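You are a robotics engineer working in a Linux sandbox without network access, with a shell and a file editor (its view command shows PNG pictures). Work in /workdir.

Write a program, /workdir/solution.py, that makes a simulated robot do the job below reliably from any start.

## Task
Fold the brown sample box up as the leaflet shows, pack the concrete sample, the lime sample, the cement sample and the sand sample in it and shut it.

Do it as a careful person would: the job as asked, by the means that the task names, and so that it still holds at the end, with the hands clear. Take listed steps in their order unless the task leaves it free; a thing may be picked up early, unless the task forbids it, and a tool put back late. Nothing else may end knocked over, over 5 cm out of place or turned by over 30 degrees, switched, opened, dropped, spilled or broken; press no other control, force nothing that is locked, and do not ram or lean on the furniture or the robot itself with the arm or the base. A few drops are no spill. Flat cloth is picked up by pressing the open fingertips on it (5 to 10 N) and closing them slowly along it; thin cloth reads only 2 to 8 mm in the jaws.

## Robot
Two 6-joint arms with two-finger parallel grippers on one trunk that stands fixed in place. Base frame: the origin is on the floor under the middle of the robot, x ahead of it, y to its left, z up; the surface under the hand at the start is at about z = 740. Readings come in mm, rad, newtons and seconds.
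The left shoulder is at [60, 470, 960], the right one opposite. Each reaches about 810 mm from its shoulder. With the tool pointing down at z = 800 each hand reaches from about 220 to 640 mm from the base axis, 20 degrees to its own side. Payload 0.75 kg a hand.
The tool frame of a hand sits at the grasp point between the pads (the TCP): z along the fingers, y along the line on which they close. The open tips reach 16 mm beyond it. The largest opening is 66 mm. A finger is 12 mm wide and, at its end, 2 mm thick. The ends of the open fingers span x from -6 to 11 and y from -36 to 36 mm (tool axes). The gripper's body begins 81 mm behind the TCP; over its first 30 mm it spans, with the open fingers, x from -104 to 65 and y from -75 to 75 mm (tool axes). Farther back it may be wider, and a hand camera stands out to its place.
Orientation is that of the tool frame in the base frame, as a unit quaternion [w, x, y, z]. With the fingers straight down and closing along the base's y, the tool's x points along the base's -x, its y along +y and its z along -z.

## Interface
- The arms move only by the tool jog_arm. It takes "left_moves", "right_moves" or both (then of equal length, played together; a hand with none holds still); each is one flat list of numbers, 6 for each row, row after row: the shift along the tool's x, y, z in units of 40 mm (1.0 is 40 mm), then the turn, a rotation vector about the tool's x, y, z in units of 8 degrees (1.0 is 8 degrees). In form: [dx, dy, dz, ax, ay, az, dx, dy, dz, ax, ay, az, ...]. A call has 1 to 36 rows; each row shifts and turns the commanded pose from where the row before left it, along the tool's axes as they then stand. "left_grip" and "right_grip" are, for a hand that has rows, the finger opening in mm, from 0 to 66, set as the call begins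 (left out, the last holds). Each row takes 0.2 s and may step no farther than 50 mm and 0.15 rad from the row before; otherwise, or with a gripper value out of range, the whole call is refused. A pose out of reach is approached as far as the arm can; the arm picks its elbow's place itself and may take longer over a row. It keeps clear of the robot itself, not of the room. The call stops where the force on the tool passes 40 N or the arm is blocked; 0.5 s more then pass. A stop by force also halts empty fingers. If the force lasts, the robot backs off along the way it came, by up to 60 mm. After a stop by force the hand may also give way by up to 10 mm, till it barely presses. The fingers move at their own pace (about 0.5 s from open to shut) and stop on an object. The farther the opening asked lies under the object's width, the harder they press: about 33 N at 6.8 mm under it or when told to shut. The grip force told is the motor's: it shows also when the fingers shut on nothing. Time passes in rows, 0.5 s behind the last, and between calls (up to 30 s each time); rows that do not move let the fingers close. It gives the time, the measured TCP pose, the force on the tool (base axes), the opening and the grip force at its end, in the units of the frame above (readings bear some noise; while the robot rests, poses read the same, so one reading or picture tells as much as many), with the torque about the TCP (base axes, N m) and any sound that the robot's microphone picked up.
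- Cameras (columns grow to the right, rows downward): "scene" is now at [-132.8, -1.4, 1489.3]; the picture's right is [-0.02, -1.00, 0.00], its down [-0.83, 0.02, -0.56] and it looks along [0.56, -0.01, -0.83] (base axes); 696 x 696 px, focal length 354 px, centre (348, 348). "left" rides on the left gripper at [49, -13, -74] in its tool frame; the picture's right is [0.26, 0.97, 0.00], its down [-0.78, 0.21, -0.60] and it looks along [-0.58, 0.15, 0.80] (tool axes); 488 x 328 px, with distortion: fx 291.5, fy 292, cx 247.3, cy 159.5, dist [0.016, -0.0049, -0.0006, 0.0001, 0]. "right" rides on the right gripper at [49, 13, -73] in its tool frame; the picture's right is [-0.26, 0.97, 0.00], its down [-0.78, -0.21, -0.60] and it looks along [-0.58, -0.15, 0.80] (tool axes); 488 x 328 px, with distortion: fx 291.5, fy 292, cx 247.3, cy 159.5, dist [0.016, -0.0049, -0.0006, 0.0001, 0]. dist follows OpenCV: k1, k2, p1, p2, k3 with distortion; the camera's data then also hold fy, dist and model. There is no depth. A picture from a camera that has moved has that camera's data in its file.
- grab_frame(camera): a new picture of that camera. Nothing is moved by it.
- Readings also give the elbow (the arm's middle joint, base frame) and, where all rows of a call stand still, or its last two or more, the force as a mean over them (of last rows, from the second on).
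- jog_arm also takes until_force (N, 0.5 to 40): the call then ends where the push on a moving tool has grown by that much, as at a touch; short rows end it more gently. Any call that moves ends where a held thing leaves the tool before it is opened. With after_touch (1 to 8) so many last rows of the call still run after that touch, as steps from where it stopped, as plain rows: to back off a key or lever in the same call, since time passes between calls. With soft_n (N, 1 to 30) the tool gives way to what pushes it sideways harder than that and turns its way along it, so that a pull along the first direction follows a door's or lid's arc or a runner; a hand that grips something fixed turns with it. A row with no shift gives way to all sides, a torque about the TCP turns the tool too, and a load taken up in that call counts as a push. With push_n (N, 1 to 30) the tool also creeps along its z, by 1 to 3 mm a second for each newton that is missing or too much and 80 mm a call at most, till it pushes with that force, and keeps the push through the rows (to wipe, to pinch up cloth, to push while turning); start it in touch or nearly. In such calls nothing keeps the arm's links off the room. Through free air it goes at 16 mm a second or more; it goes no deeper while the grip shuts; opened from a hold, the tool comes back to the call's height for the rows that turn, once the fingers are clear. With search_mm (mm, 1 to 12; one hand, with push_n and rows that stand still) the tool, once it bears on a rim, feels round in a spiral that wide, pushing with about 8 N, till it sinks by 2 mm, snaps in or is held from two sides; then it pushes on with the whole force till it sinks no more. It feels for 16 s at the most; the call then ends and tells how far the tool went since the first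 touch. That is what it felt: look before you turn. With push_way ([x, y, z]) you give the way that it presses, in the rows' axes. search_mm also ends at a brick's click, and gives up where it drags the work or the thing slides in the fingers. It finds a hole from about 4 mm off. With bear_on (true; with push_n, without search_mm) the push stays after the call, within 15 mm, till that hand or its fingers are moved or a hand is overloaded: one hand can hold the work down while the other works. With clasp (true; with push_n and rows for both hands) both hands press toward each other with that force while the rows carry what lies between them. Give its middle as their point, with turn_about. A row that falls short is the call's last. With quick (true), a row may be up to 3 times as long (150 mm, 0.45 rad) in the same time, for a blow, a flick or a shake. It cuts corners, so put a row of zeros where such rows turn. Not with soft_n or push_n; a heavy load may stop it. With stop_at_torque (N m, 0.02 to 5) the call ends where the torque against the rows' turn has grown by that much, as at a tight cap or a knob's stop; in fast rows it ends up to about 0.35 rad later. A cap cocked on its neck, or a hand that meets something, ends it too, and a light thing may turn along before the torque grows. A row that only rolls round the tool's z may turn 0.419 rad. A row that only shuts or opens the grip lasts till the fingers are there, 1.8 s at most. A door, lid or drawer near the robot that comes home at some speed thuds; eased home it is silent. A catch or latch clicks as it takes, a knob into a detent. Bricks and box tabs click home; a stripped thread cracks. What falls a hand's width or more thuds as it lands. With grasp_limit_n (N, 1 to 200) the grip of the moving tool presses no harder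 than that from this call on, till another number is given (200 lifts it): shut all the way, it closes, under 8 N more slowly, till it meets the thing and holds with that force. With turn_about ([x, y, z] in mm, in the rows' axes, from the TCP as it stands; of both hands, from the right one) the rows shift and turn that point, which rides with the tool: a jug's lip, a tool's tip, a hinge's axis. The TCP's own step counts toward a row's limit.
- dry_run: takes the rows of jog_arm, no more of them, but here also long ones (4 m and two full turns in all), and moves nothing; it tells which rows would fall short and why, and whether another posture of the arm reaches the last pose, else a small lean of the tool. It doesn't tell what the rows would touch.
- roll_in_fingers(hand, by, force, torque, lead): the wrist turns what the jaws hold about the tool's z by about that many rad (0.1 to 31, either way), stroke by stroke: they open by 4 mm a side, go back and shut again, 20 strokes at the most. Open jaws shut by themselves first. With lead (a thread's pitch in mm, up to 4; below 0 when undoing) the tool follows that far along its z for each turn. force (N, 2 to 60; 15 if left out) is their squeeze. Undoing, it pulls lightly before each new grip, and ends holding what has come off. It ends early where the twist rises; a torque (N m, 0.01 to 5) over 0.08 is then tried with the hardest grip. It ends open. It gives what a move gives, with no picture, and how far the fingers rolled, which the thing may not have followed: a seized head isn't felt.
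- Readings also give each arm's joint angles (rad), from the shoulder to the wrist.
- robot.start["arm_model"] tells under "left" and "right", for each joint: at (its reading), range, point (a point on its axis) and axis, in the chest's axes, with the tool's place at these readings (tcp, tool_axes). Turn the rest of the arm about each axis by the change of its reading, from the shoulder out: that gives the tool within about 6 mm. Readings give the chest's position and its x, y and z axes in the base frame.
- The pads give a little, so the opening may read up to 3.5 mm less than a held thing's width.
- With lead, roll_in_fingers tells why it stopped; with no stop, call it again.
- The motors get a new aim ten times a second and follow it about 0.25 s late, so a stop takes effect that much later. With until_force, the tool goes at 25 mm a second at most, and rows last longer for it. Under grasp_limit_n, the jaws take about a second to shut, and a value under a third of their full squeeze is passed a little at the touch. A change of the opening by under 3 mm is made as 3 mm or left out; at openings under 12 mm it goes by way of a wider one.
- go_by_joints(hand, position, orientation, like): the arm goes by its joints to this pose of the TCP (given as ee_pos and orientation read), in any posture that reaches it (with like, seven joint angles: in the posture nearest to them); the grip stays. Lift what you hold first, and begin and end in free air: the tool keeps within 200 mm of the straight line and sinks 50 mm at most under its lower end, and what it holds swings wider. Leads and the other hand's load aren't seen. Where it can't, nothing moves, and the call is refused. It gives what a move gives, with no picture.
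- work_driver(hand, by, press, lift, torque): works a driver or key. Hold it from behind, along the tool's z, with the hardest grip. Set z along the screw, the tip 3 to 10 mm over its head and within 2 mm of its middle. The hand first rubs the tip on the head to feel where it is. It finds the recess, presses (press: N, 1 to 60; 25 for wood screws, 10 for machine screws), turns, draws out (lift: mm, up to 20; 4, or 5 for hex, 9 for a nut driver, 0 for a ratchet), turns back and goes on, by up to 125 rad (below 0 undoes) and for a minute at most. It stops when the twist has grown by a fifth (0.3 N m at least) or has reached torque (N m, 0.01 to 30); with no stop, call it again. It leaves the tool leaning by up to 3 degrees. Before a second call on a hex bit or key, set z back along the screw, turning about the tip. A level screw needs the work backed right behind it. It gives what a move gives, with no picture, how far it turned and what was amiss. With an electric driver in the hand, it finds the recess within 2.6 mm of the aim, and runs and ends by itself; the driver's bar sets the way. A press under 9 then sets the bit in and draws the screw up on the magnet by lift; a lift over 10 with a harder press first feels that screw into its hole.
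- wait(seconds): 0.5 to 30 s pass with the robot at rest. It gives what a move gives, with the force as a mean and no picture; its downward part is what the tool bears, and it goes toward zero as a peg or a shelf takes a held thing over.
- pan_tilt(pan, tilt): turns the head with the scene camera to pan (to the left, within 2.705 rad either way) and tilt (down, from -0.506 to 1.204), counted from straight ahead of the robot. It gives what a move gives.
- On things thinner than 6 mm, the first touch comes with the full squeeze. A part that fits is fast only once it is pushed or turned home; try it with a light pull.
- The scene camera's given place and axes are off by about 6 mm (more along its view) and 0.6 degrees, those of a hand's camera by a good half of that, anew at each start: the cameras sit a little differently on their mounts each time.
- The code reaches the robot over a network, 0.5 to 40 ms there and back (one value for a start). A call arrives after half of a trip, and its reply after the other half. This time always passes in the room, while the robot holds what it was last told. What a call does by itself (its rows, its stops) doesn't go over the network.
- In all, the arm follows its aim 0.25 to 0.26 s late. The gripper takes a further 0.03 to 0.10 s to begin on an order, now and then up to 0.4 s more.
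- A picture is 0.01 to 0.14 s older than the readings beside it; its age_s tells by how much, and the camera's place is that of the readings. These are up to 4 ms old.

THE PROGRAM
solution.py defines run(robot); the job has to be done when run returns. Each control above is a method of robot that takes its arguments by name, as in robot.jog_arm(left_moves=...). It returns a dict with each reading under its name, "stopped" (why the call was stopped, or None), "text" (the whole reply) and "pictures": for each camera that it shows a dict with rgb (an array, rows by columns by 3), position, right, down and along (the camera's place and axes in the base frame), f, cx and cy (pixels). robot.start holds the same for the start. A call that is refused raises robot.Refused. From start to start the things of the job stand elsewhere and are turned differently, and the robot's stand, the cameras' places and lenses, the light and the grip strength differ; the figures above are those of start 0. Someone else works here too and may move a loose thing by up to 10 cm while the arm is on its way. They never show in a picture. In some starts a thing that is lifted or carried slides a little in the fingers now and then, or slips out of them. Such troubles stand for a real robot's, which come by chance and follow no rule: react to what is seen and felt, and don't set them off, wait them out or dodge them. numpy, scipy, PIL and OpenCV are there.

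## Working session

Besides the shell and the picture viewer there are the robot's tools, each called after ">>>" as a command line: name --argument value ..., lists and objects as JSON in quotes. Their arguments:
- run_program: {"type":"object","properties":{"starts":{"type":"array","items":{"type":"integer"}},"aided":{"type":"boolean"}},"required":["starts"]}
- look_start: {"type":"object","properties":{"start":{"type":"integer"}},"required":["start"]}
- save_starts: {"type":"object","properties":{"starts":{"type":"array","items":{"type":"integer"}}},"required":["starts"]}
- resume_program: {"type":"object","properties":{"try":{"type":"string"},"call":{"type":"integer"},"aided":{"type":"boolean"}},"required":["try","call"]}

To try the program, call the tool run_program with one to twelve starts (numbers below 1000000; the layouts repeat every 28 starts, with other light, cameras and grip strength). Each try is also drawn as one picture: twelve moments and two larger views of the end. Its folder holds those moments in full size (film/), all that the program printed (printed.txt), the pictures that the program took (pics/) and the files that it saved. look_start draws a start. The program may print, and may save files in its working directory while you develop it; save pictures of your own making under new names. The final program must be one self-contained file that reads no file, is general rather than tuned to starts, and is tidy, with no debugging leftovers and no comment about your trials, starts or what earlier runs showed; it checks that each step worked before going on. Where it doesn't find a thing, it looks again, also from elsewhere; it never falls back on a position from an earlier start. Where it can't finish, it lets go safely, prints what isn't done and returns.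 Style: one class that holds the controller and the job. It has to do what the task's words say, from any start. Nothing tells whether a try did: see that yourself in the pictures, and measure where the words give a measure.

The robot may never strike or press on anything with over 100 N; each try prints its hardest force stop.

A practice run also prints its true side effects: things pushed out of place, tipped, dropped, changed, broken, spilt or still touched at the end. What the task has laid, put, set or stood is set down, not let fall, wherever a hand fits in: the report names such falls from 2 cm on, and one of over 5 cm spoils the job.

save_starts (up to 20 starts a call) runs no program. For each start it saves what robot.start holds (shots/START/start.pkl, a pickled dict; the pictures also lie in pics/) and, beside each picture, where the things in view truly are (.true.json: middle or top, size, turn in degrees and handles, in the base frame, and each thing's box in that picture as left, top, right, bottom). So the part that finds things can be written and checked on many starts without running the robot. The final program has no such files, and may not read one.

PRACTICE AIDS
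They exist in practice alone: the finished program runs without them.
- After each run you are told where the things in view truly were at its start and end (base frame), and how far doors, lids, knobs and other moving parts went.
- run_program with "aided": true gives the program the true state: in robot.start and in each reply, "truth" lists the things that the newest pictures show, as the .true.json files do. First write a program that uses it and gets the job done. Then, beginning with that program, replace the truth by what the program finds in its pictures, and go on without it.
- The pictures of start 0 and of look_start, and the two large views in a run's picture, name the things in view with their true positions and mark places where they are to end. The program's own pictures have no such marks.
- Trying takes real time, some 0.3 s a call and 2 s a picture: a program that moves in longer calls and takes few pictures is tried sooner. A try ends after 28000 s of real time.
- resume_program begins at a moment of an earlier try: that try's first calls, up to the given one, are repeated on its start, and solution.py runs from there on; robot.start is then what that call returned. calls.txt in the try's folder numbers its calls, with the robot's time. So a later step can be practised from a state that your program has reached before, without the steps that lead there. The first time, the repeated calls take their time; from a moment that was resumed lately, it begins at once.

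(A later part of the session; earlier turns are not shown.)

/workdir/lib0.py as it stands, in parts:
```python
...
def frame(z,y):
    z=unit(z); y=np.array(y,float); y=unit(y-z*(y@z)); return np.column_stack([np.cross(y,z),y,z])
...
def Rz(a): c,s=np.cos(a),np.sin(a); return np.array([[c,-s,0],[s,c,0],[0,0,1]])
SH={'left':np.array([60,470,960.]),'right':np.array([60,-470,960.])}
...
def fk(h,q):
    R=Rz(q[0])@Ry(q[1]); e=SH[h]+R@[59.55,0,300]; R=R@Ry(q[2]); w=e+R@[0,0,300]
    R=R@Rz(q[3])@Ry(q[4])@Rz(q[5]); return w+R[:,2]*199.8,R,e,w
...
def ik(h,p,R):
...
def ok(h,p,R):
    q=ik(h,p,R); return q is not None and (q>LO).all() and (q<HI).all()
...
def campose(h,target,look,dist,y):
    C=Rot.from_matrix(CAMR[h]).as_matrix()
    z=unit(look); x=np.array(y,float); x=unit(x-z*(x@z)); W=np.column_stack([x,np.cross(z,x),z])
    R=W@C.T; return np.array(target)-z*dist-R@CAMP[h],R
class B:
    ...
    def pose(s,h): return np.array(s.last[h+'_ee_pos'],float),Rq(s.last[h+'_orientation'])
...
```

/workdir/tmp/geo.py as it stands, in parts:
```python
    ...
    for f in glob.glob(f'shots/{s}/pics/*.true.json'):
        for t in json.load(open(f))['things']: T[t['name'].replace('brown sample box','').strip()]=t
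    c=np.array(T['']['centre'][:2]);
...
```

View /workdir/tmp/m.png

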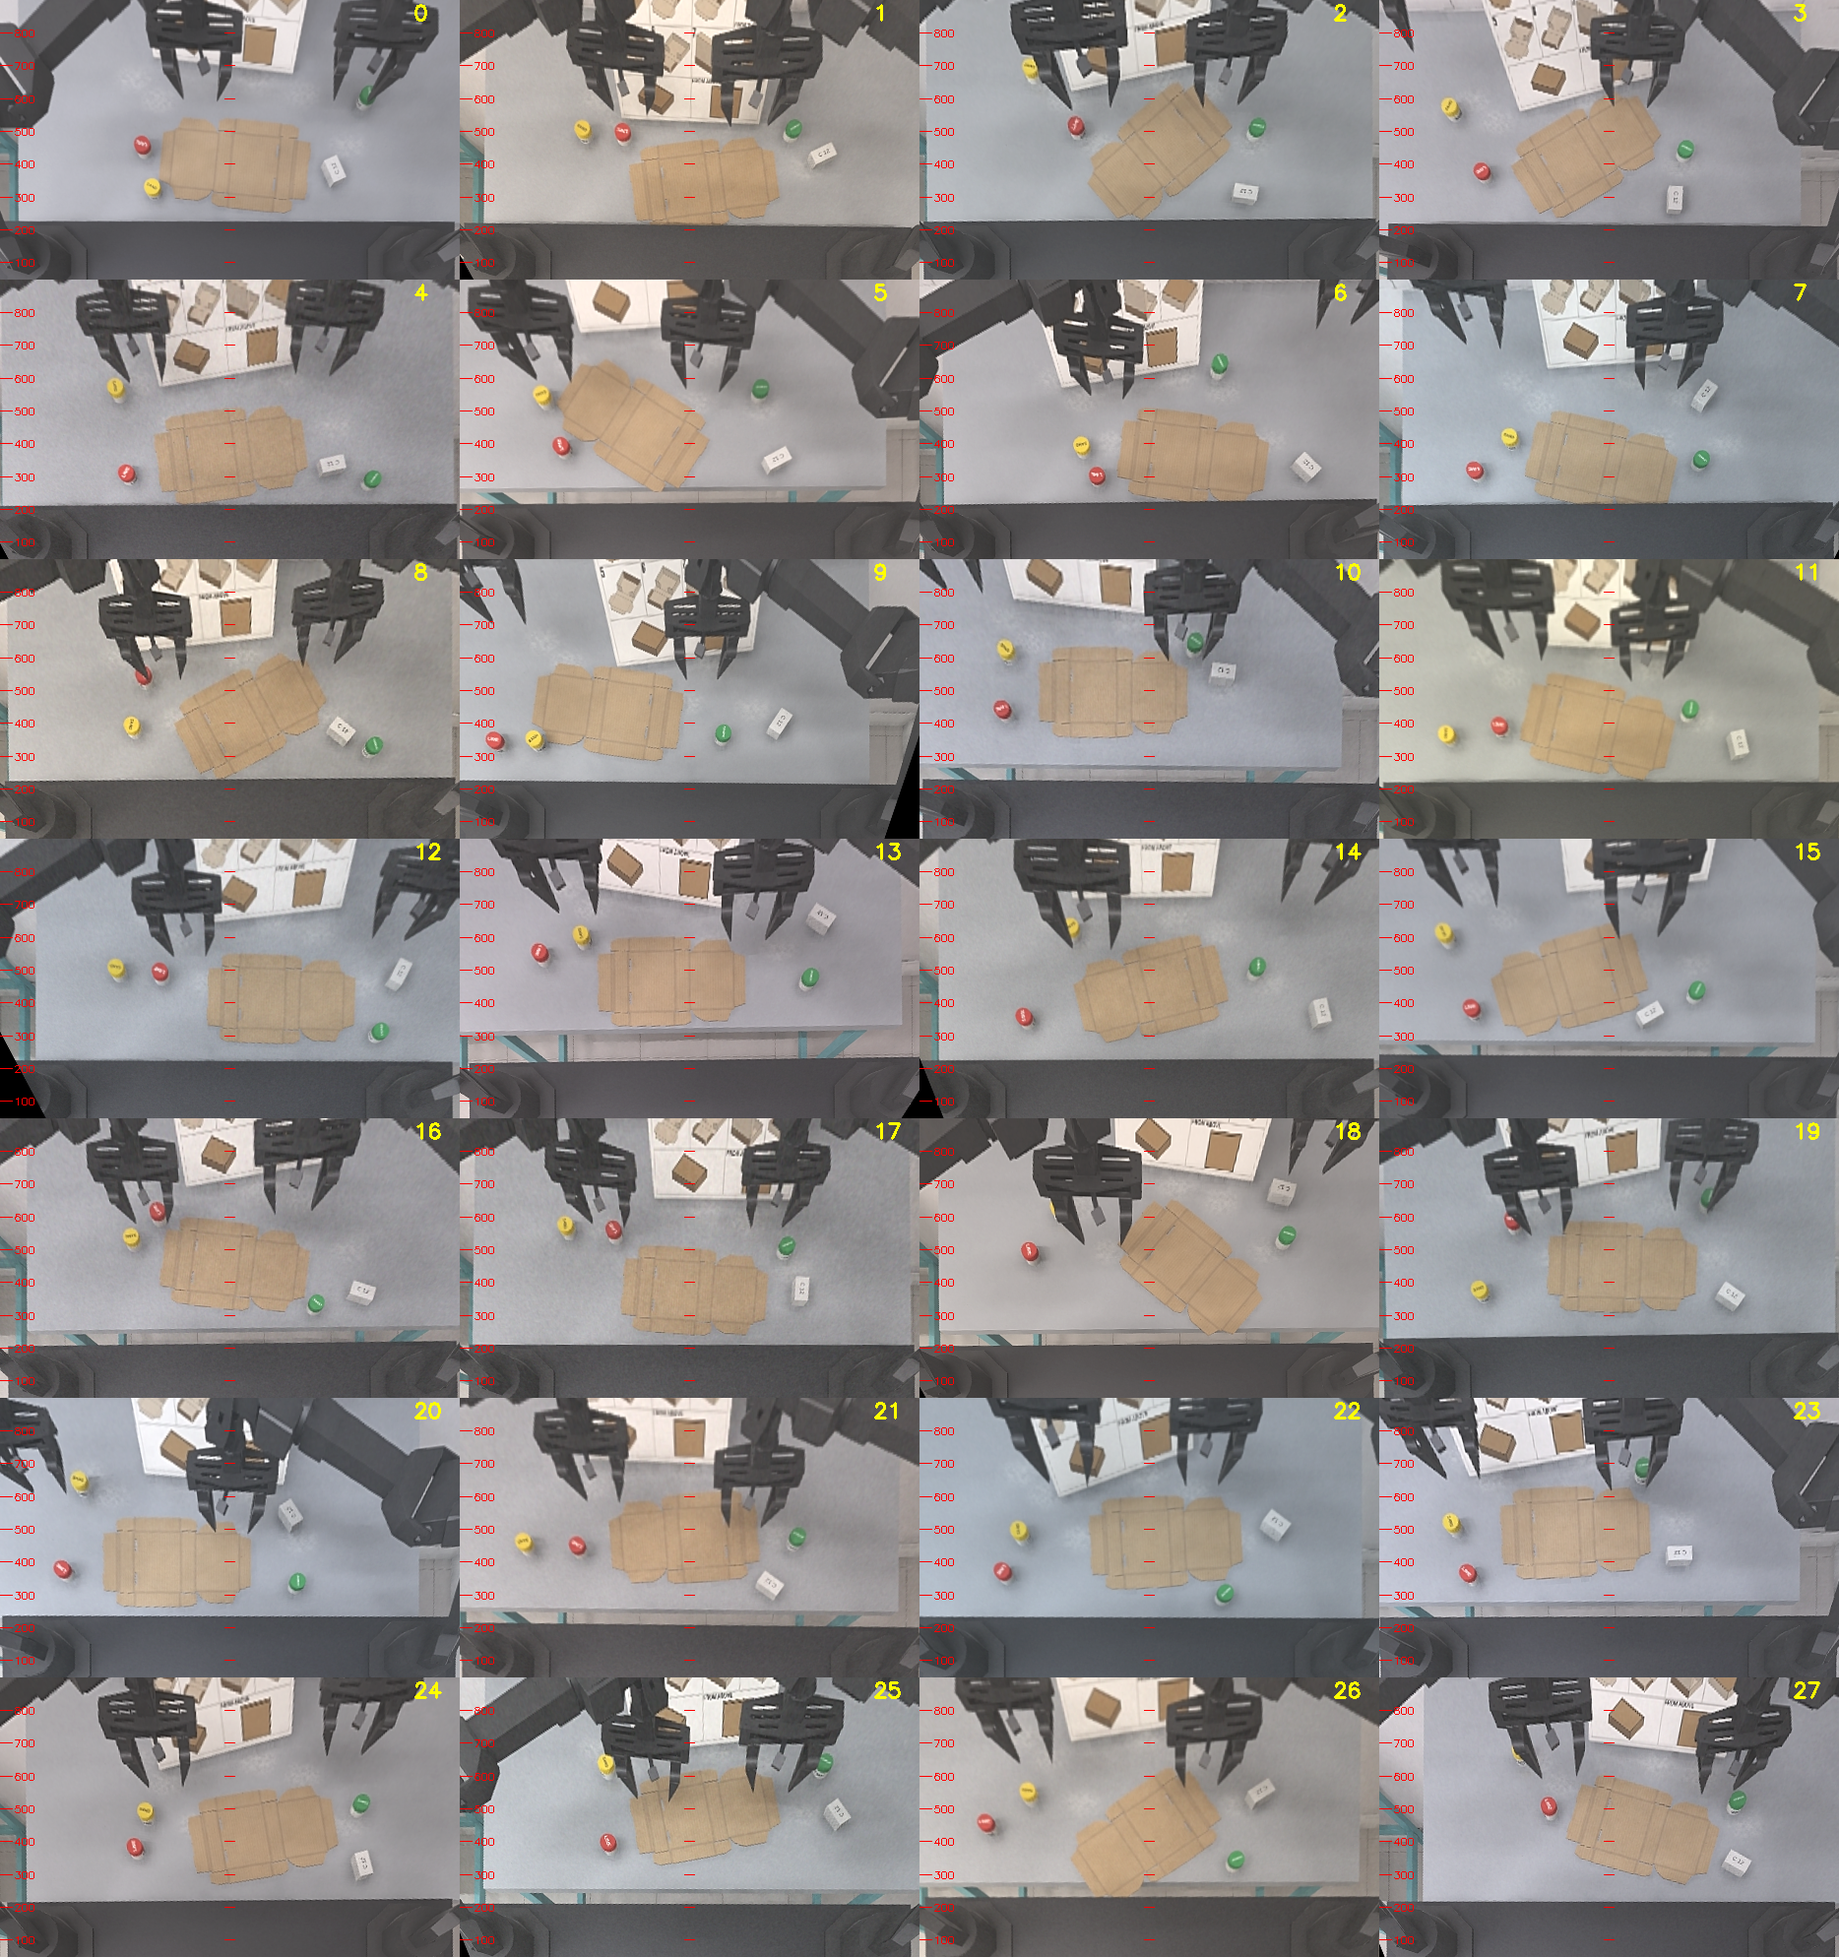

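```bash
cd /workdir && cat > tmp/avg.py <<'E'
import pickle,numpy as np,cv2,json
def proj(c,P):
    d=P-c['position'];z=d@c['along'];return np.stack([c['cx']+c['f']*(d@c['right'])/z,c['cy']+c['f']*(d@c['down'])/z],-1)
S=3
U,V=np.meshgrid(np.arange(160,-160,-1/S),np.arange(310,-190,-1/S),indexing='ij')
ims=[]
for s in range(28):
    c=pickle.load(open(f'shots/{s}/start.pkl','rb'))['pictures']['scene']
    t=json.load(open(f'shots/{s}/pics/000_scene.true.json'))['things'][0]
    a=np.radians(t['yaw']);X=t['centre'][0]+U*np.cos(a)-V*np.sin(a);Y=t['centre'][1]+U*np.sin(a)+V*np.cos(a)
    uv=proj(c,np.stack([X,Y,X*0+743],-1)).astype(np.float32)
    im=cv2.remap(c['rgb'],uv[...,0],uv[...,1],cv2.INTER_CUBIC).astype(np.float32)
    ims.append(im/np.median(im[300:600,500:1000],axis=(0,1)))
def feat(im): return cv2.GaussianBlur(np.clip((im[...,2]-im[...,0])/(im.mean(2)+.05),0,.4),(0,0),4)
ref=np.median(ims,0)
for it in range(2):
    out=[]
    for im in ims:
        M=np.eye(2,3,dtype=np.float32)
        try: cc,M=cv2.findTransformECC(feat(ref)[::3,::3].copy(),feat(im)[::3,::3].copy(),M,cv2.MOTION_AFFINE)
        except Exception: continue
        M[:,2]*=3
        out.append(cv2.warpAffine(im,M,im.shape[1::-1],flags=cv2.INTER_LINEAR|cv2.WARP_INVERSE_MAP,borderMode=cv2.BORDER_REPLICATE))
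    ref=np.median(out,0)
o=np.clip(ref*[190,150,110],0,255).astype(np.uint8)
cv2.imwrite('tmp/avg.png',o[...,::-1])
for u in range(-150,160,10): cv2.line(o,(0,(160-u)*S),(10 if u%50 else 25,(160-u)*S),(255,0,0))
for v in range(-180,310,10): cv2.line(o,((310-v)*S,0),((310-v)*S,10 if v%50 else 25),(255,0,0))
cv2.imwrite('tmp/m.png',o[...,::-1])
E
python3 tmp/avg.py
```

```text
(no output)
```

View /workdir/tmp/m.png

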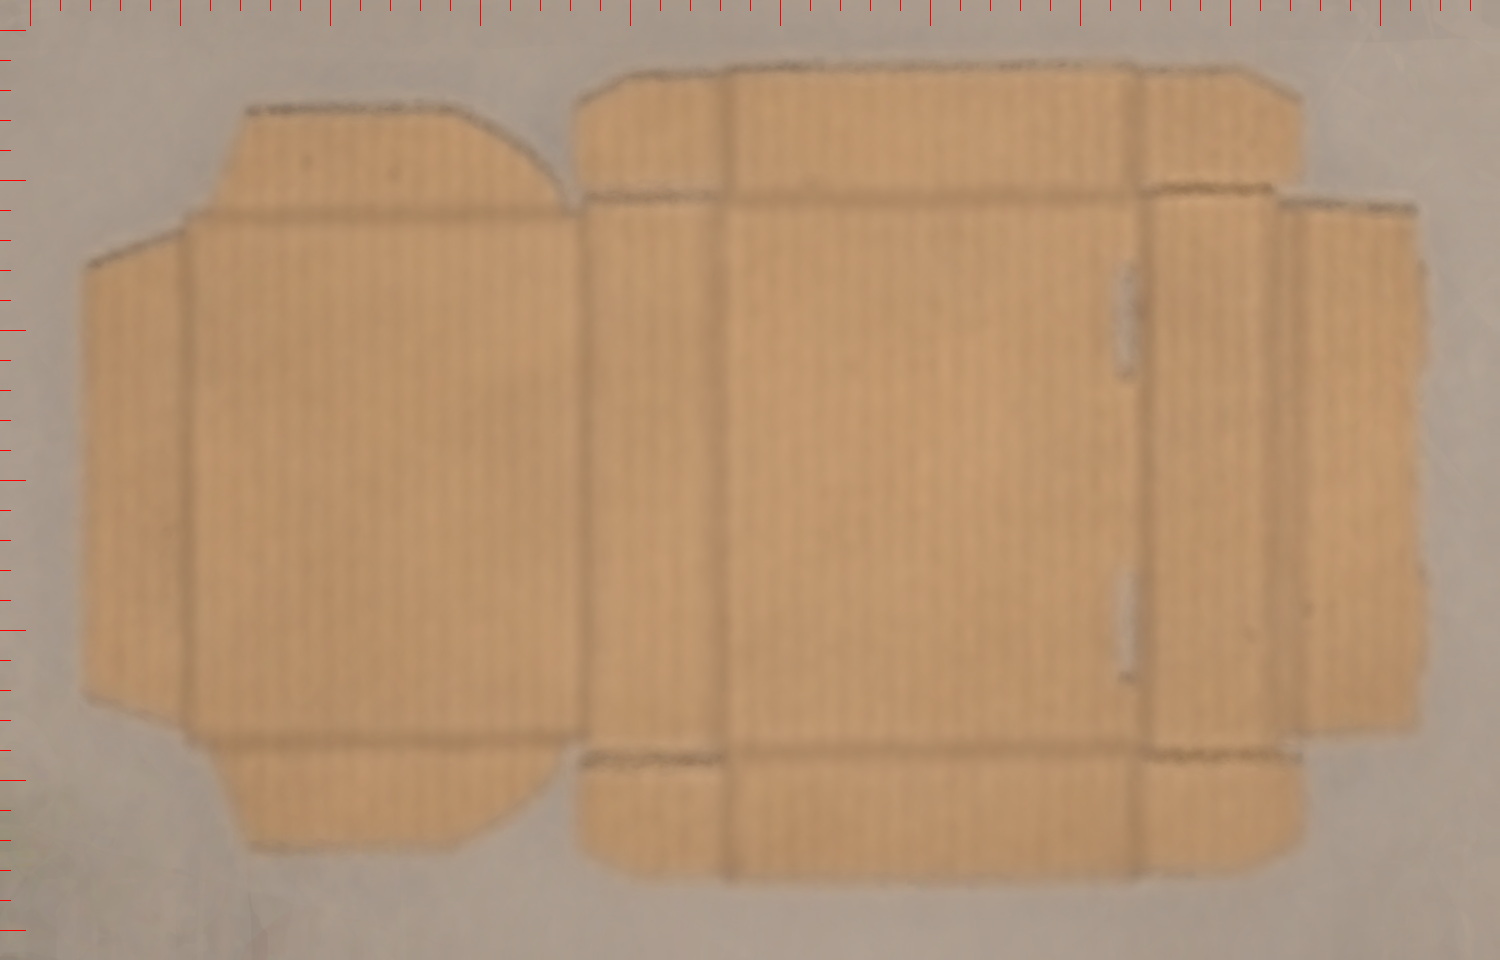

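```bash
cd /workdir && cat >> lib0.py <<'E'
def short(n): return n.replace('brown sample box','').strip()
class X(B):
    """experiment helper in the box frame"""
    def __init__(s,robot):
        super().__init__(robot); s.T={}; s.upd(robot.start); s.w={h:66 for h in SH}; s.log=[]
        s.setbox()
    def upd(s,r):
        s.seen={short(t['name']):t for t in r.get('truth',[])}; s.T.update(s.seen)
    def setbox(s):
        t=s.T['']; s.o=np.array([t['centre'][0],t['centre'][1],740.]); s.Rb=Rz(np.radians(t['yaw']))
    def P(s,u,v,z): return s.o+s.Rb@np.array([u,v,z],float)
    def tool(s,tip,z,y,off=(2.5,0,16)):
        R=s.Rb@frame(z,y); return s.P(*tip)-R@np.array(off,float),R
    def angles(s):
        t=s.T['']
        return f"box{t['centre']} {t['yaw']} t{t['tilt']} "+' '.join(f"{''.join(w[0] for w in n.split())}={t['now']:.0f}" for n,t in s.seen.items() if 'now' in t and abs(t['now'])>0.4)
    def path(s,step=30,turn=0.12,tag='',**kw):
        tg={h:kw.pop(h) for h in('left','right') if h in kw}
        tg={h:(v if isinstance(v,list) else [v]) for h,v in tg.items()}
        m=max(len(v) for v in tg.values()); rows={h:[] for h in tg}
        for k in range(m):
            n=1
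            for h,v in tg.items():
                p,R=v[min(k,len(v)-1)]
                if not ok(h,p,R): print('UNREACH',h,p,ik(h,p,R))
                p0,R0=s.cmd[h]
                n=max(n,int(np.ceil(np.linalg.norm(p-p0)/step-1e-6)),int(np.ceil(Rot.from_matrix(R0.T@R).magnitude()/turn)))
            for h,v in tg.items():
                p,R=v[min(k,len(v)-1)]
                p0,R0=s.cmd[h]; rv=Rot.from_matrix(R0.T@R).as_rotvec()/n; d=(np.array(p)-p0)/n; Rc=R0
                for i in range(n):
                    rows[h].append(list(Rc.T@d/40)+list(np.degrees(rv)/8)); Rc=Rc@Rot.from_rotvec(rv).as_matrix()
                s.cmd[h]=(np.array(p,float),R)
        N=len(next(iter(rows.values())))
        for i in range(0,N,36):
            s.last=s.r.jog_arm(**{h+'_moves':[float(x) for r in rows[h][i:i+36] for x in r] for h in rows},**kw)
        s.upd(s.last); s.show(tg,tag)
        return s.last
    def show(s,hs,tag=''):
        o=f"[{s.last['clock']:.0f}] {tag} "
        for h in hs:
            p,R=s.pose(h); o+=f"{h[0]} err{(s.Rb.T@(p-s.cmd[h][0])).round(1)} r{np.degrees(s.Rb.T@Rot.from_matrix(R@s.cmd[h][1].T).as_rotvec()).round(1)} F{(s.Rb.T@s.last[h+'_contact_force']).round(0)} w{s.last[h+'_width']} "
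        ex=[l for l in s.last['text'].split('\n') if not l.startswith(('left','right','clock','chest','head','truth'))]
        print(o,s.angles(),s.last['stopped'] or '',*ex)
    def pic(s,c):
        r=s.r.grab_frame(camera=c); s.upd(r); print('pic',c,s.angles()); s.log.append((c,s.last,r)); return r
    def save(s): pickle.dump(s.log,open('log.pkl','wb'))
def tilt(a,az):
    "tool z for a hand whose top leans by a degrees toward azimuth az"
    a,az=np.radians([a,az]); return [-np.sin(a)*np.cos(az),-np.sin(a)*np.sin(az),-np.cos(a)]
E
cat lib0.py > solution.py; cat >> solution.py <<'E'
def run(robot):
    b=X(robot)
    H=lambda z:b.tool((0,40,z),tilt(35,100),[1,0,0])
    print(ik('left',*H(0)), H(0)[1])
    b.path(left=H(120),left_grip=0)
    for z in (30,10,5,0,-5,-10,-15): b.path(left=H(z),step=10,tag=f'z{z}')
    F=lambda u,z,t=12:b.tool((u,-45,z),tilt(t,180),[1,0,0],(2.5,-33,16))
    print(ik('right',*F(-145,0)))
    b.path(right=F(-147,120))
    for z in (30,10,5,0,-5,-10): b.path(right=F(-147,z),step=10,tag=f'z{z}')
    b.pic('right'); b.pic('scene')
    for u in (-142,-137,-132,-127,-122): b.path(right=F(u,-5),step=5,tag=f'u{u}')
    b.pic('right')
    for u,z in ((-122,0),(-122,4),(-122,8),(-121,14),(-118,20)): b.path(right=F(u,z),step=3,tag=f'u{u} z{z}')
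    b.pic('right'); b.pic('scene')
    b.save()
E
```

```text
(no output)
```

>>> run_program --starts '[0]' --aided true

```text
start 0: the program ran to its end; ended at 29 s after 30 calls; force stops 0; side effects: parcel is still touched; picture: runs/006_start0/film.png
truly, at the start (base frame, mm): brown sample box middle [389.0, -81.0, 741.0], turned -6.0 degrees; concrete sample middle [363.0, -315.0, 754.0], turned 24.0 degrees; brown sample box inside top [390.0, -79.0, 743.0], turned -6.0 degrees; lime sample middle [431.0, 248.0, 756.0], turned 72.0 degrees; cement sample middle [579.0, -413.0, 756.0], turned -174.0 degrees; sand sample middle [308.0, 218.0, 756.0], turned -118.0 degrees; brown sample box back wall middle [399.0, 12.0, 741.0], turned to -0.0 degrees (shut 90.0, open 0.0); brown sample box lid middle [407.0, 100.0, 741.0], turned to 0.0 degrees (shut 90.0, open 0.0); brown sample box left back ear middle [286.0, 23.0, 741.0], turned to 0.0 degrees (shut 90.0, open 0.0); brown sample box left lid wing middle [305.0, 113.0, 741.0], turned to 0.0 degrees (shut 90.0, open 0.0); brown sample box inner wall middle [375.0, -223.0, 741.0], turned to 0.0 degrees (shut 90.0, open 0.0); brown sample box wall top middle [378.0, -198.0, 741.0], turned to -0.0 degrees (shut 90.0, open 0.0); brown sample box front wall middle [380.0, -174.0, 741.0], turned to -0.0 degrees (shut 90.0, open 0.0); brown sample box left front ear middle [268.0, -164.0, 741.0], turned to -0.0 degrees (shut 90.0, open 0.0); brown sample box left side middle [277.0, -70.0, 741.0], turned to 0.0 degrees (shut 90.0, open 0.0); brown sample box lid flap middle [416.0, 183.0, 741.0], turned to 0.0 degrees (shut 90.0, open 0.0)
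truly, at the end (base frame, mm): brown sample box middle [397.0, -89.0, 741.0], turned -5.0 degrees; concrete sample middle [363.0, -315.0, 754.0], turned 24.0 degrees; brown sample box inside top [397.0, -88.0, 743.0], turned -5.0 degrees; lime sample middle [431.0, 248.0, 756.0], turned 72.0 degrees; cement sample middle [579.0, -413.0, 756.0], turned -174.0 degrees; sand sample middle [308.0, 218.0, 756.0], turned -118.0 degrees; brown sample box back wall middle [405.0, 4.0, 741.0], turned to 0.1 degrees (shut 90.0, open 0.0); brown sample box left front ear middle [276.0, -175.0, 742.0], turned to 0.1 degrees (shut 90.0, open 0.0); brown sample box left side middle [284.0, -80.0, 742.0], turned to 0.6 degrees (shut 90.0, open 0.0); brown sample box front wall middle [389.0, -182.0, 742.0], turned to 0.2 degrees (shut 90.0, open 0.0); brown sample box left back ear middle [293.0, 13.0, 742.0], turned to 0.1 degrees (shut 90.0, open 0.0); brown sample box right back ear middle [517.0, -7.0, 742.0], turned to 0.1 degrees (shut 90.0, open 0.0); brown sample box wall top middle [387.0, -207.0, 742.0], turned to -0.0 degrees (shut 90.0, open 0.0); brown sample box right side middle [510.0, -99.0, 742.0], turned to 0.1 degrees (shut 90.0, open 0.0); brown sample box lid middle [413.0, 91.0, 741.0], turned to -0.1 degrees (shut 90.0, open 0.0); brown sample box inner wall middle [385.0, -231.0, 742.0], turned to -0.0 degrees (shut 90.0, open 0.0)
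truly, parts that move: brown sample box back wall turns from 90 (shut) to 0 (open) degrees: -0 at the start, -0 to 0.2 on the way, 0.1 at the end; brown sample box lid turns from 90 (shut) to 0 (open) degrees: 0 at the start, -0.2 to 0 on the way, -0.1 at the end; brown sample box left back ear turns from 90 (shut) to 0 (open) degrees: 0 at the start, 0 to 0.1 on the way, 0.1 at the end; brown sample box left lid wing turns from 90 (shut) to 0 (open) degrees: 0 at the start, 0 to 0 on the way, -0 at the end; brown sample box inner wall turns from 90 (shut) to 0 (open) degrees: 0 at the start, 0 to 0 on the way, -0 at the end; brown sample box wall top turns from 90 (shut) to 0 (open) degrees: -0 at the start, -0 to -0 on the way, -0 at the end; brown sample box front wall turns from 90 (shut) to 0 (open) degrees: -0 at the start, -0 to 0.2 on the way, 0.2 at the end; brown sample box left front ear turns from 90 (shut) to 0 (open) degrees: -0 at the start, -0 to 0.1 on the way, 0.1 at the end
2 -0.3 -0.1] F[-1. -5.  0.] w66.1  box[394.0, -88.0, 741.0] -6.0 t0  
[16] z30 r err[2.5 2.5 4.3] r[ 0.3 -0.6 -0. ] F[0. 1. 3.] w66.1  box[395.0, -89.0, 741.0] -6.0 t0  
UNREACH right [ 266.63 -115.9   772.51] [ 1.14  0.5   1.92 -0.32  0.68  3.06]
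[17] z10 r err[1.5 2.8 4.3] r[ 0.6 -0.4  0. ] F[-0.  1.  3.] w66.1  box[395.0, -89.0, 741.0] -6.0 t0  
UNREACH right [ 266.63 -115.9   767.51] [ 1.14  0.52  1.92 -0.33  0.66  3.07]
[18] z5 r err[1.5 1.9 3.1] r[ 0.2 -0.3  0.2] F[-0. -1.  2.] w66.1  box[395.0, -89.0, 741.0] -6.0 t0  
UNREACH right [ 266.63 -115.9   762.51] [ 1.14  0.53  1.92 -0.33  0.65  3.07]
[18] z0 r err[2.1 1.  3. ] r[ 0.  -0.1  0.2] F[-1. -2.  3.] w66.1  box[395.0, -89.0, 741.0] -6.0 t0  
UNREACH right [ 266.63 -115.9   757.51] [ 1.14  0.54  1.92 -0.34  0.64  3.08]
[19] z-5 r err[1.8 1.  3.8] r[0.1 0.1 0.2] F[-1. -2.  4.] w66.1  box[395.0, -89.0, 741.0] -6.0 t0  
UNREACH right [ 266.63 -115.9   752.51] [ 1.14  0.56  1.92 -0.34  0.63  3.09]
[20] z-10 r err[2.  1.2 8.8] r[ 0.1 -0.   0.5] F[-5. -7. 18.] w66.1  box[395.0, -89.0, 741.0] -6.0 t0  
pic right box[395.0, -89.0, 741.0] -6.0 t0 
pic scene box[395.0, -89.0, 741.0] -6.0 t0 
UNREACH right [ 271.61 -116.42  757.51] [ 1.13  0.55  1.91 -0.33  0.64  3.07]
[21] u-142 r err[-3.1  1.7  3.8] r[-0.1  0.1  1.3] F[-6. -7.  6.] w66.1  box[395.0, -89.0, 741.0] -6.0 t0  
[22] u-137 r err[-7.9  2.2  3.9] r[-0.1 -0.1  1.9] F[-8. -8. 13.] w66.1  box[395.0, -89.0, 741.0] -6.0 t0  
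[22] u-132 r err[-12.4   2.9   4.1] r[-0.4 -0.2  2.5] F[-10. -11.  14.] w66.1  box[395.0, -89.0, 741.0] -6.0 t0  
[23] u-127 r err[-14.7   4.3   4.2] r[-0.3 -0.2  2.8] F[-11. -10.  15.] w66.1  box[395.0, -89.0, 741.0] -6.0 t0  
[24] u-122 r err[-15.2   5.8   4.1] r[-0.1 -0.2  2.6] F[-11.  -8.  13.] w66.1  box[395.0, -89.0, 741.0] -6.0 t0  
pic right box[395.0, -89.0, 741.0] -6.0 t0 
[25] u-122 z0 r err[-5.2  1.9 -0.8] r[ 0.  -0.3  0.7] F[-4. -3.  0.] w66.1  box[397.0, -89.0, 741.0] -5.0 t0  
[26] u-122 z4 r err[-5.3  0.3 -4.5] r[-0.4 -0.2  0.5] F[-2. -1. -2.] w66.1  box[397.0, -89.0, 741.0] -5.0 t0  
[26] u-122 z8 r err[-4.9 -1.3 -8.2] r[-0.8  0.   0.5] F[-2.  2. -6.] w66.1  box[397.0, -89.0, 741.0] -5.0 t0  
[28] u-121 z14 r err[-1.2 -4.1 -9.2] r[-1.2  0.1  0. ] F[ 1. -0. -5.] w66.1  box[397.0, -89.0, 741.0] -5.0 t0 ls=1 
[29] u-118 z20 r err[-1.9 -4.  -8.4] r[-1.1  0.2  0.1] F[-1. -1. -4.] w66.1  box[397.0, -89.0, 741.0] -5.0 t0 ls=1 
pic right box[397.0, -89.0, 741.0] -5.0 t0 ls=1
pic scene box[397.0, -89.0, 741.0] -5.0 t0 ls=1
```

```bash
cd /workdir && cat > last.sh <<'E'
#!/bin/bash
# montage of last run's pictures
cd /workdir; d=${D:-$(ls -d runs/* | tail -1)}
python3 - "$d" "$@" <<'P'
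import sys,glob,json,numpy as np
from PIL import Image,ImageDraw
d=sys.argv[1]; fs=[f for f in sorted(glob.glob(d+'/pics/*.png'),key=lambda f:int(f.split('/')[-1].split('_')[0])) if '/000_' not in f]
if len(sys.argv)>2: fs=eval('fs['+sys.argv[2]+']')
ims=[]
for f in fs:
    im=Image.open(f).convert('RGB')
    if 'scene' in f:
        c=json.load(open(f[:-3]+'json')); P=np.array([400,0,770])-c['position']; z=P@c['along']
        u=c['cx']+c['f']*(P@c['right'])/z; v=c['cy']+c['f']*(P@c['down'])/z; k=c['f']/354*122
        im=im.crop((int(u-k),int(v-k*.672),int(u+k),int(v+k*.672))).resize((488,328),Image.BICUBIC)
    ImageDraw.Draw(im).text((3,3),f.split('/')[-1],fill=(255,0,0)); ims.append(im)
n=min(len(ims),4 if len(ims)>9 else 3)
W=Image.new('RGB',(488*n,328*((len(ims)+n-1)//n)))
for i,im in enumerate(ims): W.paste(im,(488*(i%n),328*(i//n)))
W.save('tmp/m.png'); print(d,len(fs))
P
E
chmod +x last.sh; ./last.sh
```

```text
runs/006_start0 5
```

View /workdir/tmp/m.png

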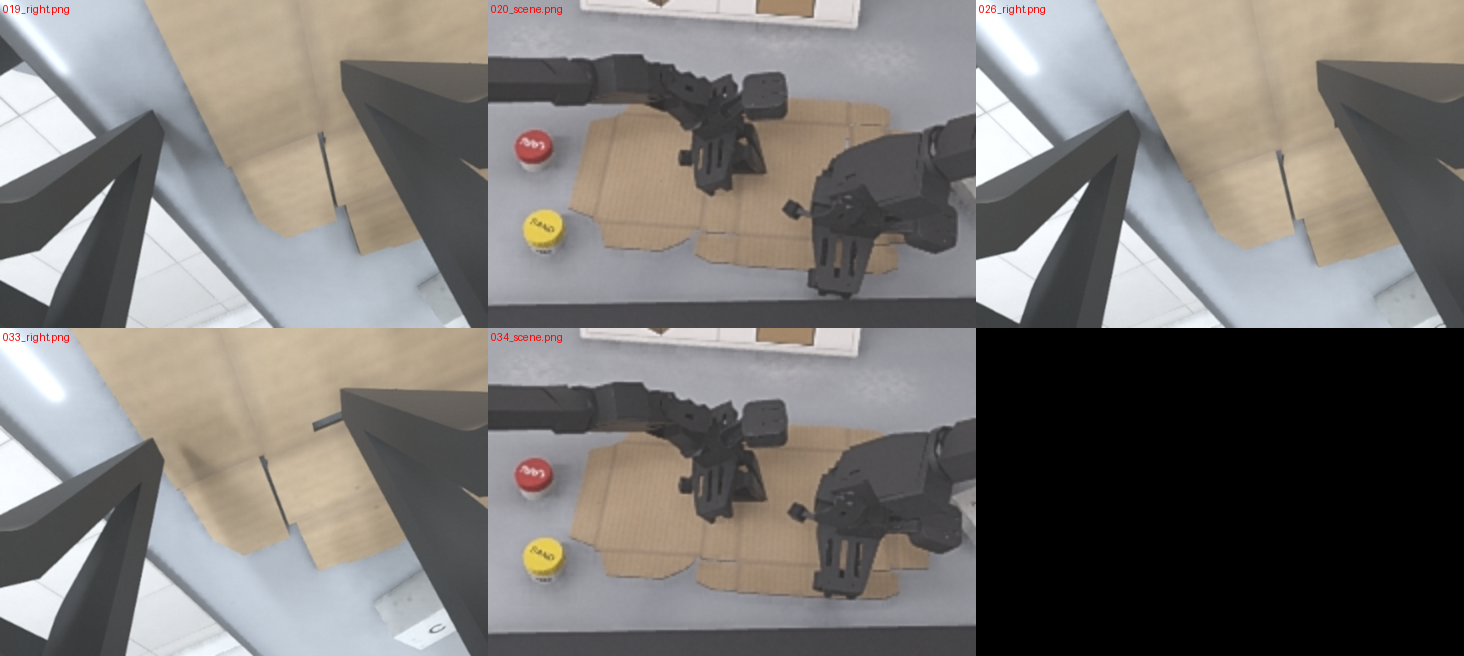

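```bash
cd /workdir && head -24 runs/006_start0/printed.txt; python3 - <<'E'
import pickle
L=pickle.load(open('/workdir/runs/006_start0/log.pkl','rb'))
for c,l,r in L:
    print(c,{k:v for k,v in l.items() if k.startswith('left_')or k.startswith('right_')})
E
```

```text
[-0.88  0.89  1.34 -0.75  0.51  1.36] [[ 0.09  1.    0.04]
 [ 0.82 -0.05 -0.57]
 [-0.57  0.08 -0.82]]
[4]  l err[-2.   2.   2.2] r[ 0.3 -0.1  0.1] F[-6.  6.  1.] w0.0  box[389.0, -81.0, 741.0] -6.0 t0  
[6] z30 l err[ 0.9 -2.7  8.9] r[-0.3 -0.5 -0.4] F[ 2. -0.  3.] w0.0  box[389.0, -81.0, 741.0] -6.0 t0  
[7] z10 l err[-0.6 -1.1  5.3] r[ 0.1 -0.2 -0.3] F[-3.  2.  4.] w0.0  box[389.0, -81.0, 741.0] -6.0 t0  
[8] z5 l err[-1.4 -0.6  4.1] r[ 0.2  0.1 -0.4] F[-3.  5.  3.] w0.0  box[389.0, -81.0, 741.0] -6.0 t0  
[8] z0 l err[-0.4 -1.3  7.7] r[-0.3 -0.1 -0.1] F[-6.  6.  7.] w0.0  box[390.0, -82.0, 741.0] -6.0 t0  
[9] z-5 l err[ 0.9 -2.8 12.5] r[-0.6 -0.3 -0.1] F[-6.  7. 10.] w0.0  box[391.0, -84.0, 741.0] -6.0 t0  
[10] z-10 l err[ 2.4 -4.7 17.4] r[-1.  -0.7  0. ] F[-6.  8. 14.] w0.0  box[393.0, -86.0, 741.0] -6.0 t0  
[10] z-15 l err[ 4.1 -6.5 22.2] r[-1.4 -0.8 -0. ] F[-7.  9. 17.] w0.0  box[394.0, -88.0, 741.0] -6.0 t0  
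[ 1.13  0.53  1.92 -0.33  0.65  3.07]
[14]  r err[ 0.  -2.3  0.5] r[-0.2 -0.3 -0.1] F[-1. -5.  0.] w66.1  box[394.0, -88.0, 741.0] -6.0 t0  
[16] z30 r err[2.5 2.5 4.3] r[ 0.3 -0.6 -0. ] F[0. 1. 3.] w66.1  box[395.0, -89.0, 741.0] -6.0 t0  
UNREACH right [ 266.63 -115.9   772.51] [ 1.14  0.5   1.92 -0.32  0.68  3.06]
[17] z10 r err[1.5 2.8 4.3] r[ 0.6 -0.4  0. ] F[-0.  1.  3.] w66.1  box[395.0, -89.0, 741.0] -6.0 t0  
UNREACH right [ 266.63 -115.9   767.51] [ 1.14  0.52  1.92 -0.33  0.66  3.07]
[18] z5 r err[1.5 1.9 3.1] r[ 0.2 -0.3  0.2] F[-0. -1.  2.] w66.1  box[395.0, -89.0, 741.0] -6.0 t0  
UNREACH right [ 266.63 -115.9   762.51] [ 1.14  0.53  1.92 -0.33  0.65  3.07]
[18] z0 r err[2.1 1.  3. ] r[ 0.  -0.1  0.2] F[-1. -2.  3.] w66.1  box[395.0, -89.0, 741.0] -6.0 t0  
UNREACH right [ 266.63 -115.9   757.51] [ 1.14  0.54  1.92 -0.34  0.64  3.08]
[19] z-5 r err[1.8 1.  3.8] r[0.1 0.1 0.2] F[-1. -2.  4.] w66.1  box[395.0, -89.0, 741.0] -6.0 t0  
UNREACH right [ 266.63 -115.9   752.51] [ 1.14  0.56  1.92 -0.34  0.63  3.09]
[20] z-10 r err[2.  1.2 8.8] r[ 0.1 -0.   0.5] F[-5. -7. 18.] w66.1  box[395.0, -89.0, 741.0] -6.0 t0  
right {'left_ee_pos': [396.3, -42.0, 761.6], 'left_orientation': [0.249, 0.696, 0.645, -0.193], 'left_contact_force': [-4.1, 5.8, 14.7], 'left_ft_torque': [0.13, 0.21, -0.08], 'left_width': 0.0, 'left_grip_force': 26.5, 'left_joint angles': [0.878, 0.892, 0.0, 1.325, 0.777, 0.504, -1.381], 'left_elbow': [232.9, 262.0, 1101.8], 'right_ee_pos': [268.7, -114.9, 761.3], 'right_orientation': [0.077, 0.736, 0.669, 0.071], 'right_contact_force': [-5.4, -6.8, 17.5], 'right_ft_torque': [-0.19, 0.7, 0.06], 'right_width': 66.1, 'right_grip_force': 0.1, 'right_joint angles': [1.134, 0.536, 0.0, 1.913, -0.33, 0.646, 3.058], 'right_elbow': [145.9, -285.0, 1188.0]}
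scene {'left_ee_pos': [396.3, -42.0, 761.6], 'left_orientation': [0.249, 0.696, 0.645, -0.193], 'left_contact_force': [-4.1, 5.8, 14.7], 'left_ft_torque': [0.13, 0.21, -0.08], 'left_width': 0.0, 'left_grip_force': 26.5, 'left_joint angles': [0.878, 0.892, 0.0, 1.325, 0.777, 0.504, -1.381], 'left_elbow': [232.9, 262.0, 1101.8], 'right_ee_pos': [268.7, -114.9, 761.3], 'right_orientation': [0.077, 0.736, 0.669, 0.071], 'right_contact_force': [-5.4, -6.8, 17.5], 'right_ft_torque': [-0.19, 0.7, 0.06], 'right_width': 66.1, 'right_grip_force': 0.1, 'right_joint angles': [1.134, 0.536, 0.0, 1.913, -0.33, 0.646, 3.058], 'right_elbow': [145.9, -285.0, 1188.0]}
right {'left_ee_pos': [396.5, -42.2, 761.6], 'left_orientation': [0.25, 0.696, 0.645, -0.193], 'left_contact_force': [-3.5, 5.0, 14.7], 'left_ft_torque': [0.1, 0.17, -0.1], 'left_width': 0.0, 'left_grip_force': 25.7, 'left_joint angles': [0.878, 0.892, 0.0, 1.323, 0.777, 0.504, -1.381], 'left_elbow': [233.0, 261.0, 1102.2], 'right_ee_pos': [277.0, -111.2, 761.6], 'right_orientation': [0.078, 0.724, 0.682, 0.072], 'right_contact_force': [-11.3, -6.5, 13.2], 'right_ft_torque': [0.01, 0.57, 0.23], 'right_width': 66.1, 'right_grip_force': 0.3, 'right_joint angles': [1.121, 0.548, 0.0, 1.888, -0.328, 0.651, 3.007], 'right_elbow': [150.0, -284.0, 1185.1]}
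right {'left_ee_pos': [397.7, -42.4, 761.7], 'left_orientation': [0.252, 0.695, 0.646, -0.192], 'left_contact_force': [-4.1, 4.5, 13.8], 'left_ft_torque': [0.02, 0.09, -0.03], 'left_width': 0.0, 'left_grip_force': 26.1, 'left_joint angles': [0.878, 0.894, 0.0, 1.321, 0.778, 0.501, -1.382], 'left_elbow': [233.0, 261.1, 1102.2], 'right_ee_pos': [293.2, -122.7, 774.1], 'right_orientation': [0.083, 0.738, 0.667, 0.062], 'right_contact_force': [-0.7, -0.6, -4.4], 'right_ft_torque': [0.16, -0.07, 0.06], 'right_width': 66.1, 'right_grip_force': 0.0, 'right_joint angles': [1.073, 0.522, 0.0, 1.878, -0.311, 0.703, 2.979], 'right_elbow': [156.2, -293.1, 1190.0]}
scene {'left_ee_pos': [397.7, -42.4, 761.7], 'left_orientation': [0.252, 0.695, 0.646, -0.192], 'left_contact_force': [-4.1, 4.5, 13.8], 'left_ft_torque': [0.02, 0.09, -0.03], 'left_width': 0.0, 'left_grip_force': 26.1, 'left_joint angles': [0.878, 0.894, 0.0, 1.321, 0.778, 0.501, -1.382], 'left_elbow': [233.0, 261.1, 1102.2], 'right_ee_pos': [293.2, -122.7, 774.1], 'right_orientation': [0.083, 0.738, 0.667, 0.062], 'right_contact_force': [-0.7, -0.6, -4.4], 'right_ft_torque': [0.16, -0.07, 0.06], 'right_width': 66.1, 'right_grip_force': 0.0, 'right_joint angles': [1.073, 0.522, 0.0, 1.878, -0.311, 0.703, 2.979], 'right_elbow': [156.2, -293.1, 1190.0]}
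```

```bash
cd /workdir && cat lib0.py > solution.py; cat >> solution.py <<'E'
def run(robot):
    b=X(robot); rng=np.random.default_rng(1); data=[]
    b.show=lambda *a:None
    def rec(tag):
        data.append((tag,{h:b.cmd[h] for h in SH},{k:v for k,v in b.last.items() if k not in('pictures','truth','text')}))
    for base in ((380,200,900,25),(300,130,830,10),(480,130,830,40)):
        ps={h:(np.array([base[0],sg*base[1],base[2]],float),frame(tilt(base[3],sg*120),[0,1,0])) for h,sg in(('left',1),('right',-1))}
        b.path(**ps); rec('base')
        q0={h:ik(h,*ps[h]) for h in SH}
        amp=np.array([.03,.03,.03,.08,.08,.08])
        for k in range(30):
            if k<6: d=np.ones(6)*[1,0.8,0.6,0.3,-1,0][k]
            else: d=np.clip(d+rng.normal(0,.45,6),-1,1)
            b.path(**{h:fk(h,q0[h]+d*amp)[:2] for h in SH}); rec('rand')
            if k==4:
                b.last=robot.wait(seconds=2); rec('wait')
    pickle.dump(data,open('id.pkl','wb'))
    b.path(left=(np.array([350,350,950.]),frame([0,0,-1],[0,1,0])),right=(np.array([350,-350,950.]),frame([0,0,-1],[0,1,0])))
    for h,sg in(('left',1),('right',-1)):
        n=0
        while n<14:
            t=b.P(rng.choice([-95,95]),rng.choice([-100,100]),3)
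            p,R=campose(h,t,tilt(rng.uniform(0,35),rng.uniform(0,360)),rng.uniform(150,300),Rz(rng.uniform(-2,2))@[0,1,0])
            q=ik(h,p,R)
            if not ok(h,p,R) or p[2]<800 or R[2,2]>-0.6 or q[4]<0.3 or abs(q[5])>2.7 or sg*p[1]<-50 or p[0]<260: continue
            b.path(**{h:(p,R)}); b.pic(h); n+=1
        b.path(**{h:(np.array([350,sg*350,950.]),frame([0,0,-1],[0,1,0]))})
    b.pic('scene')
    b.save()
E
```

```text
(no output)
```

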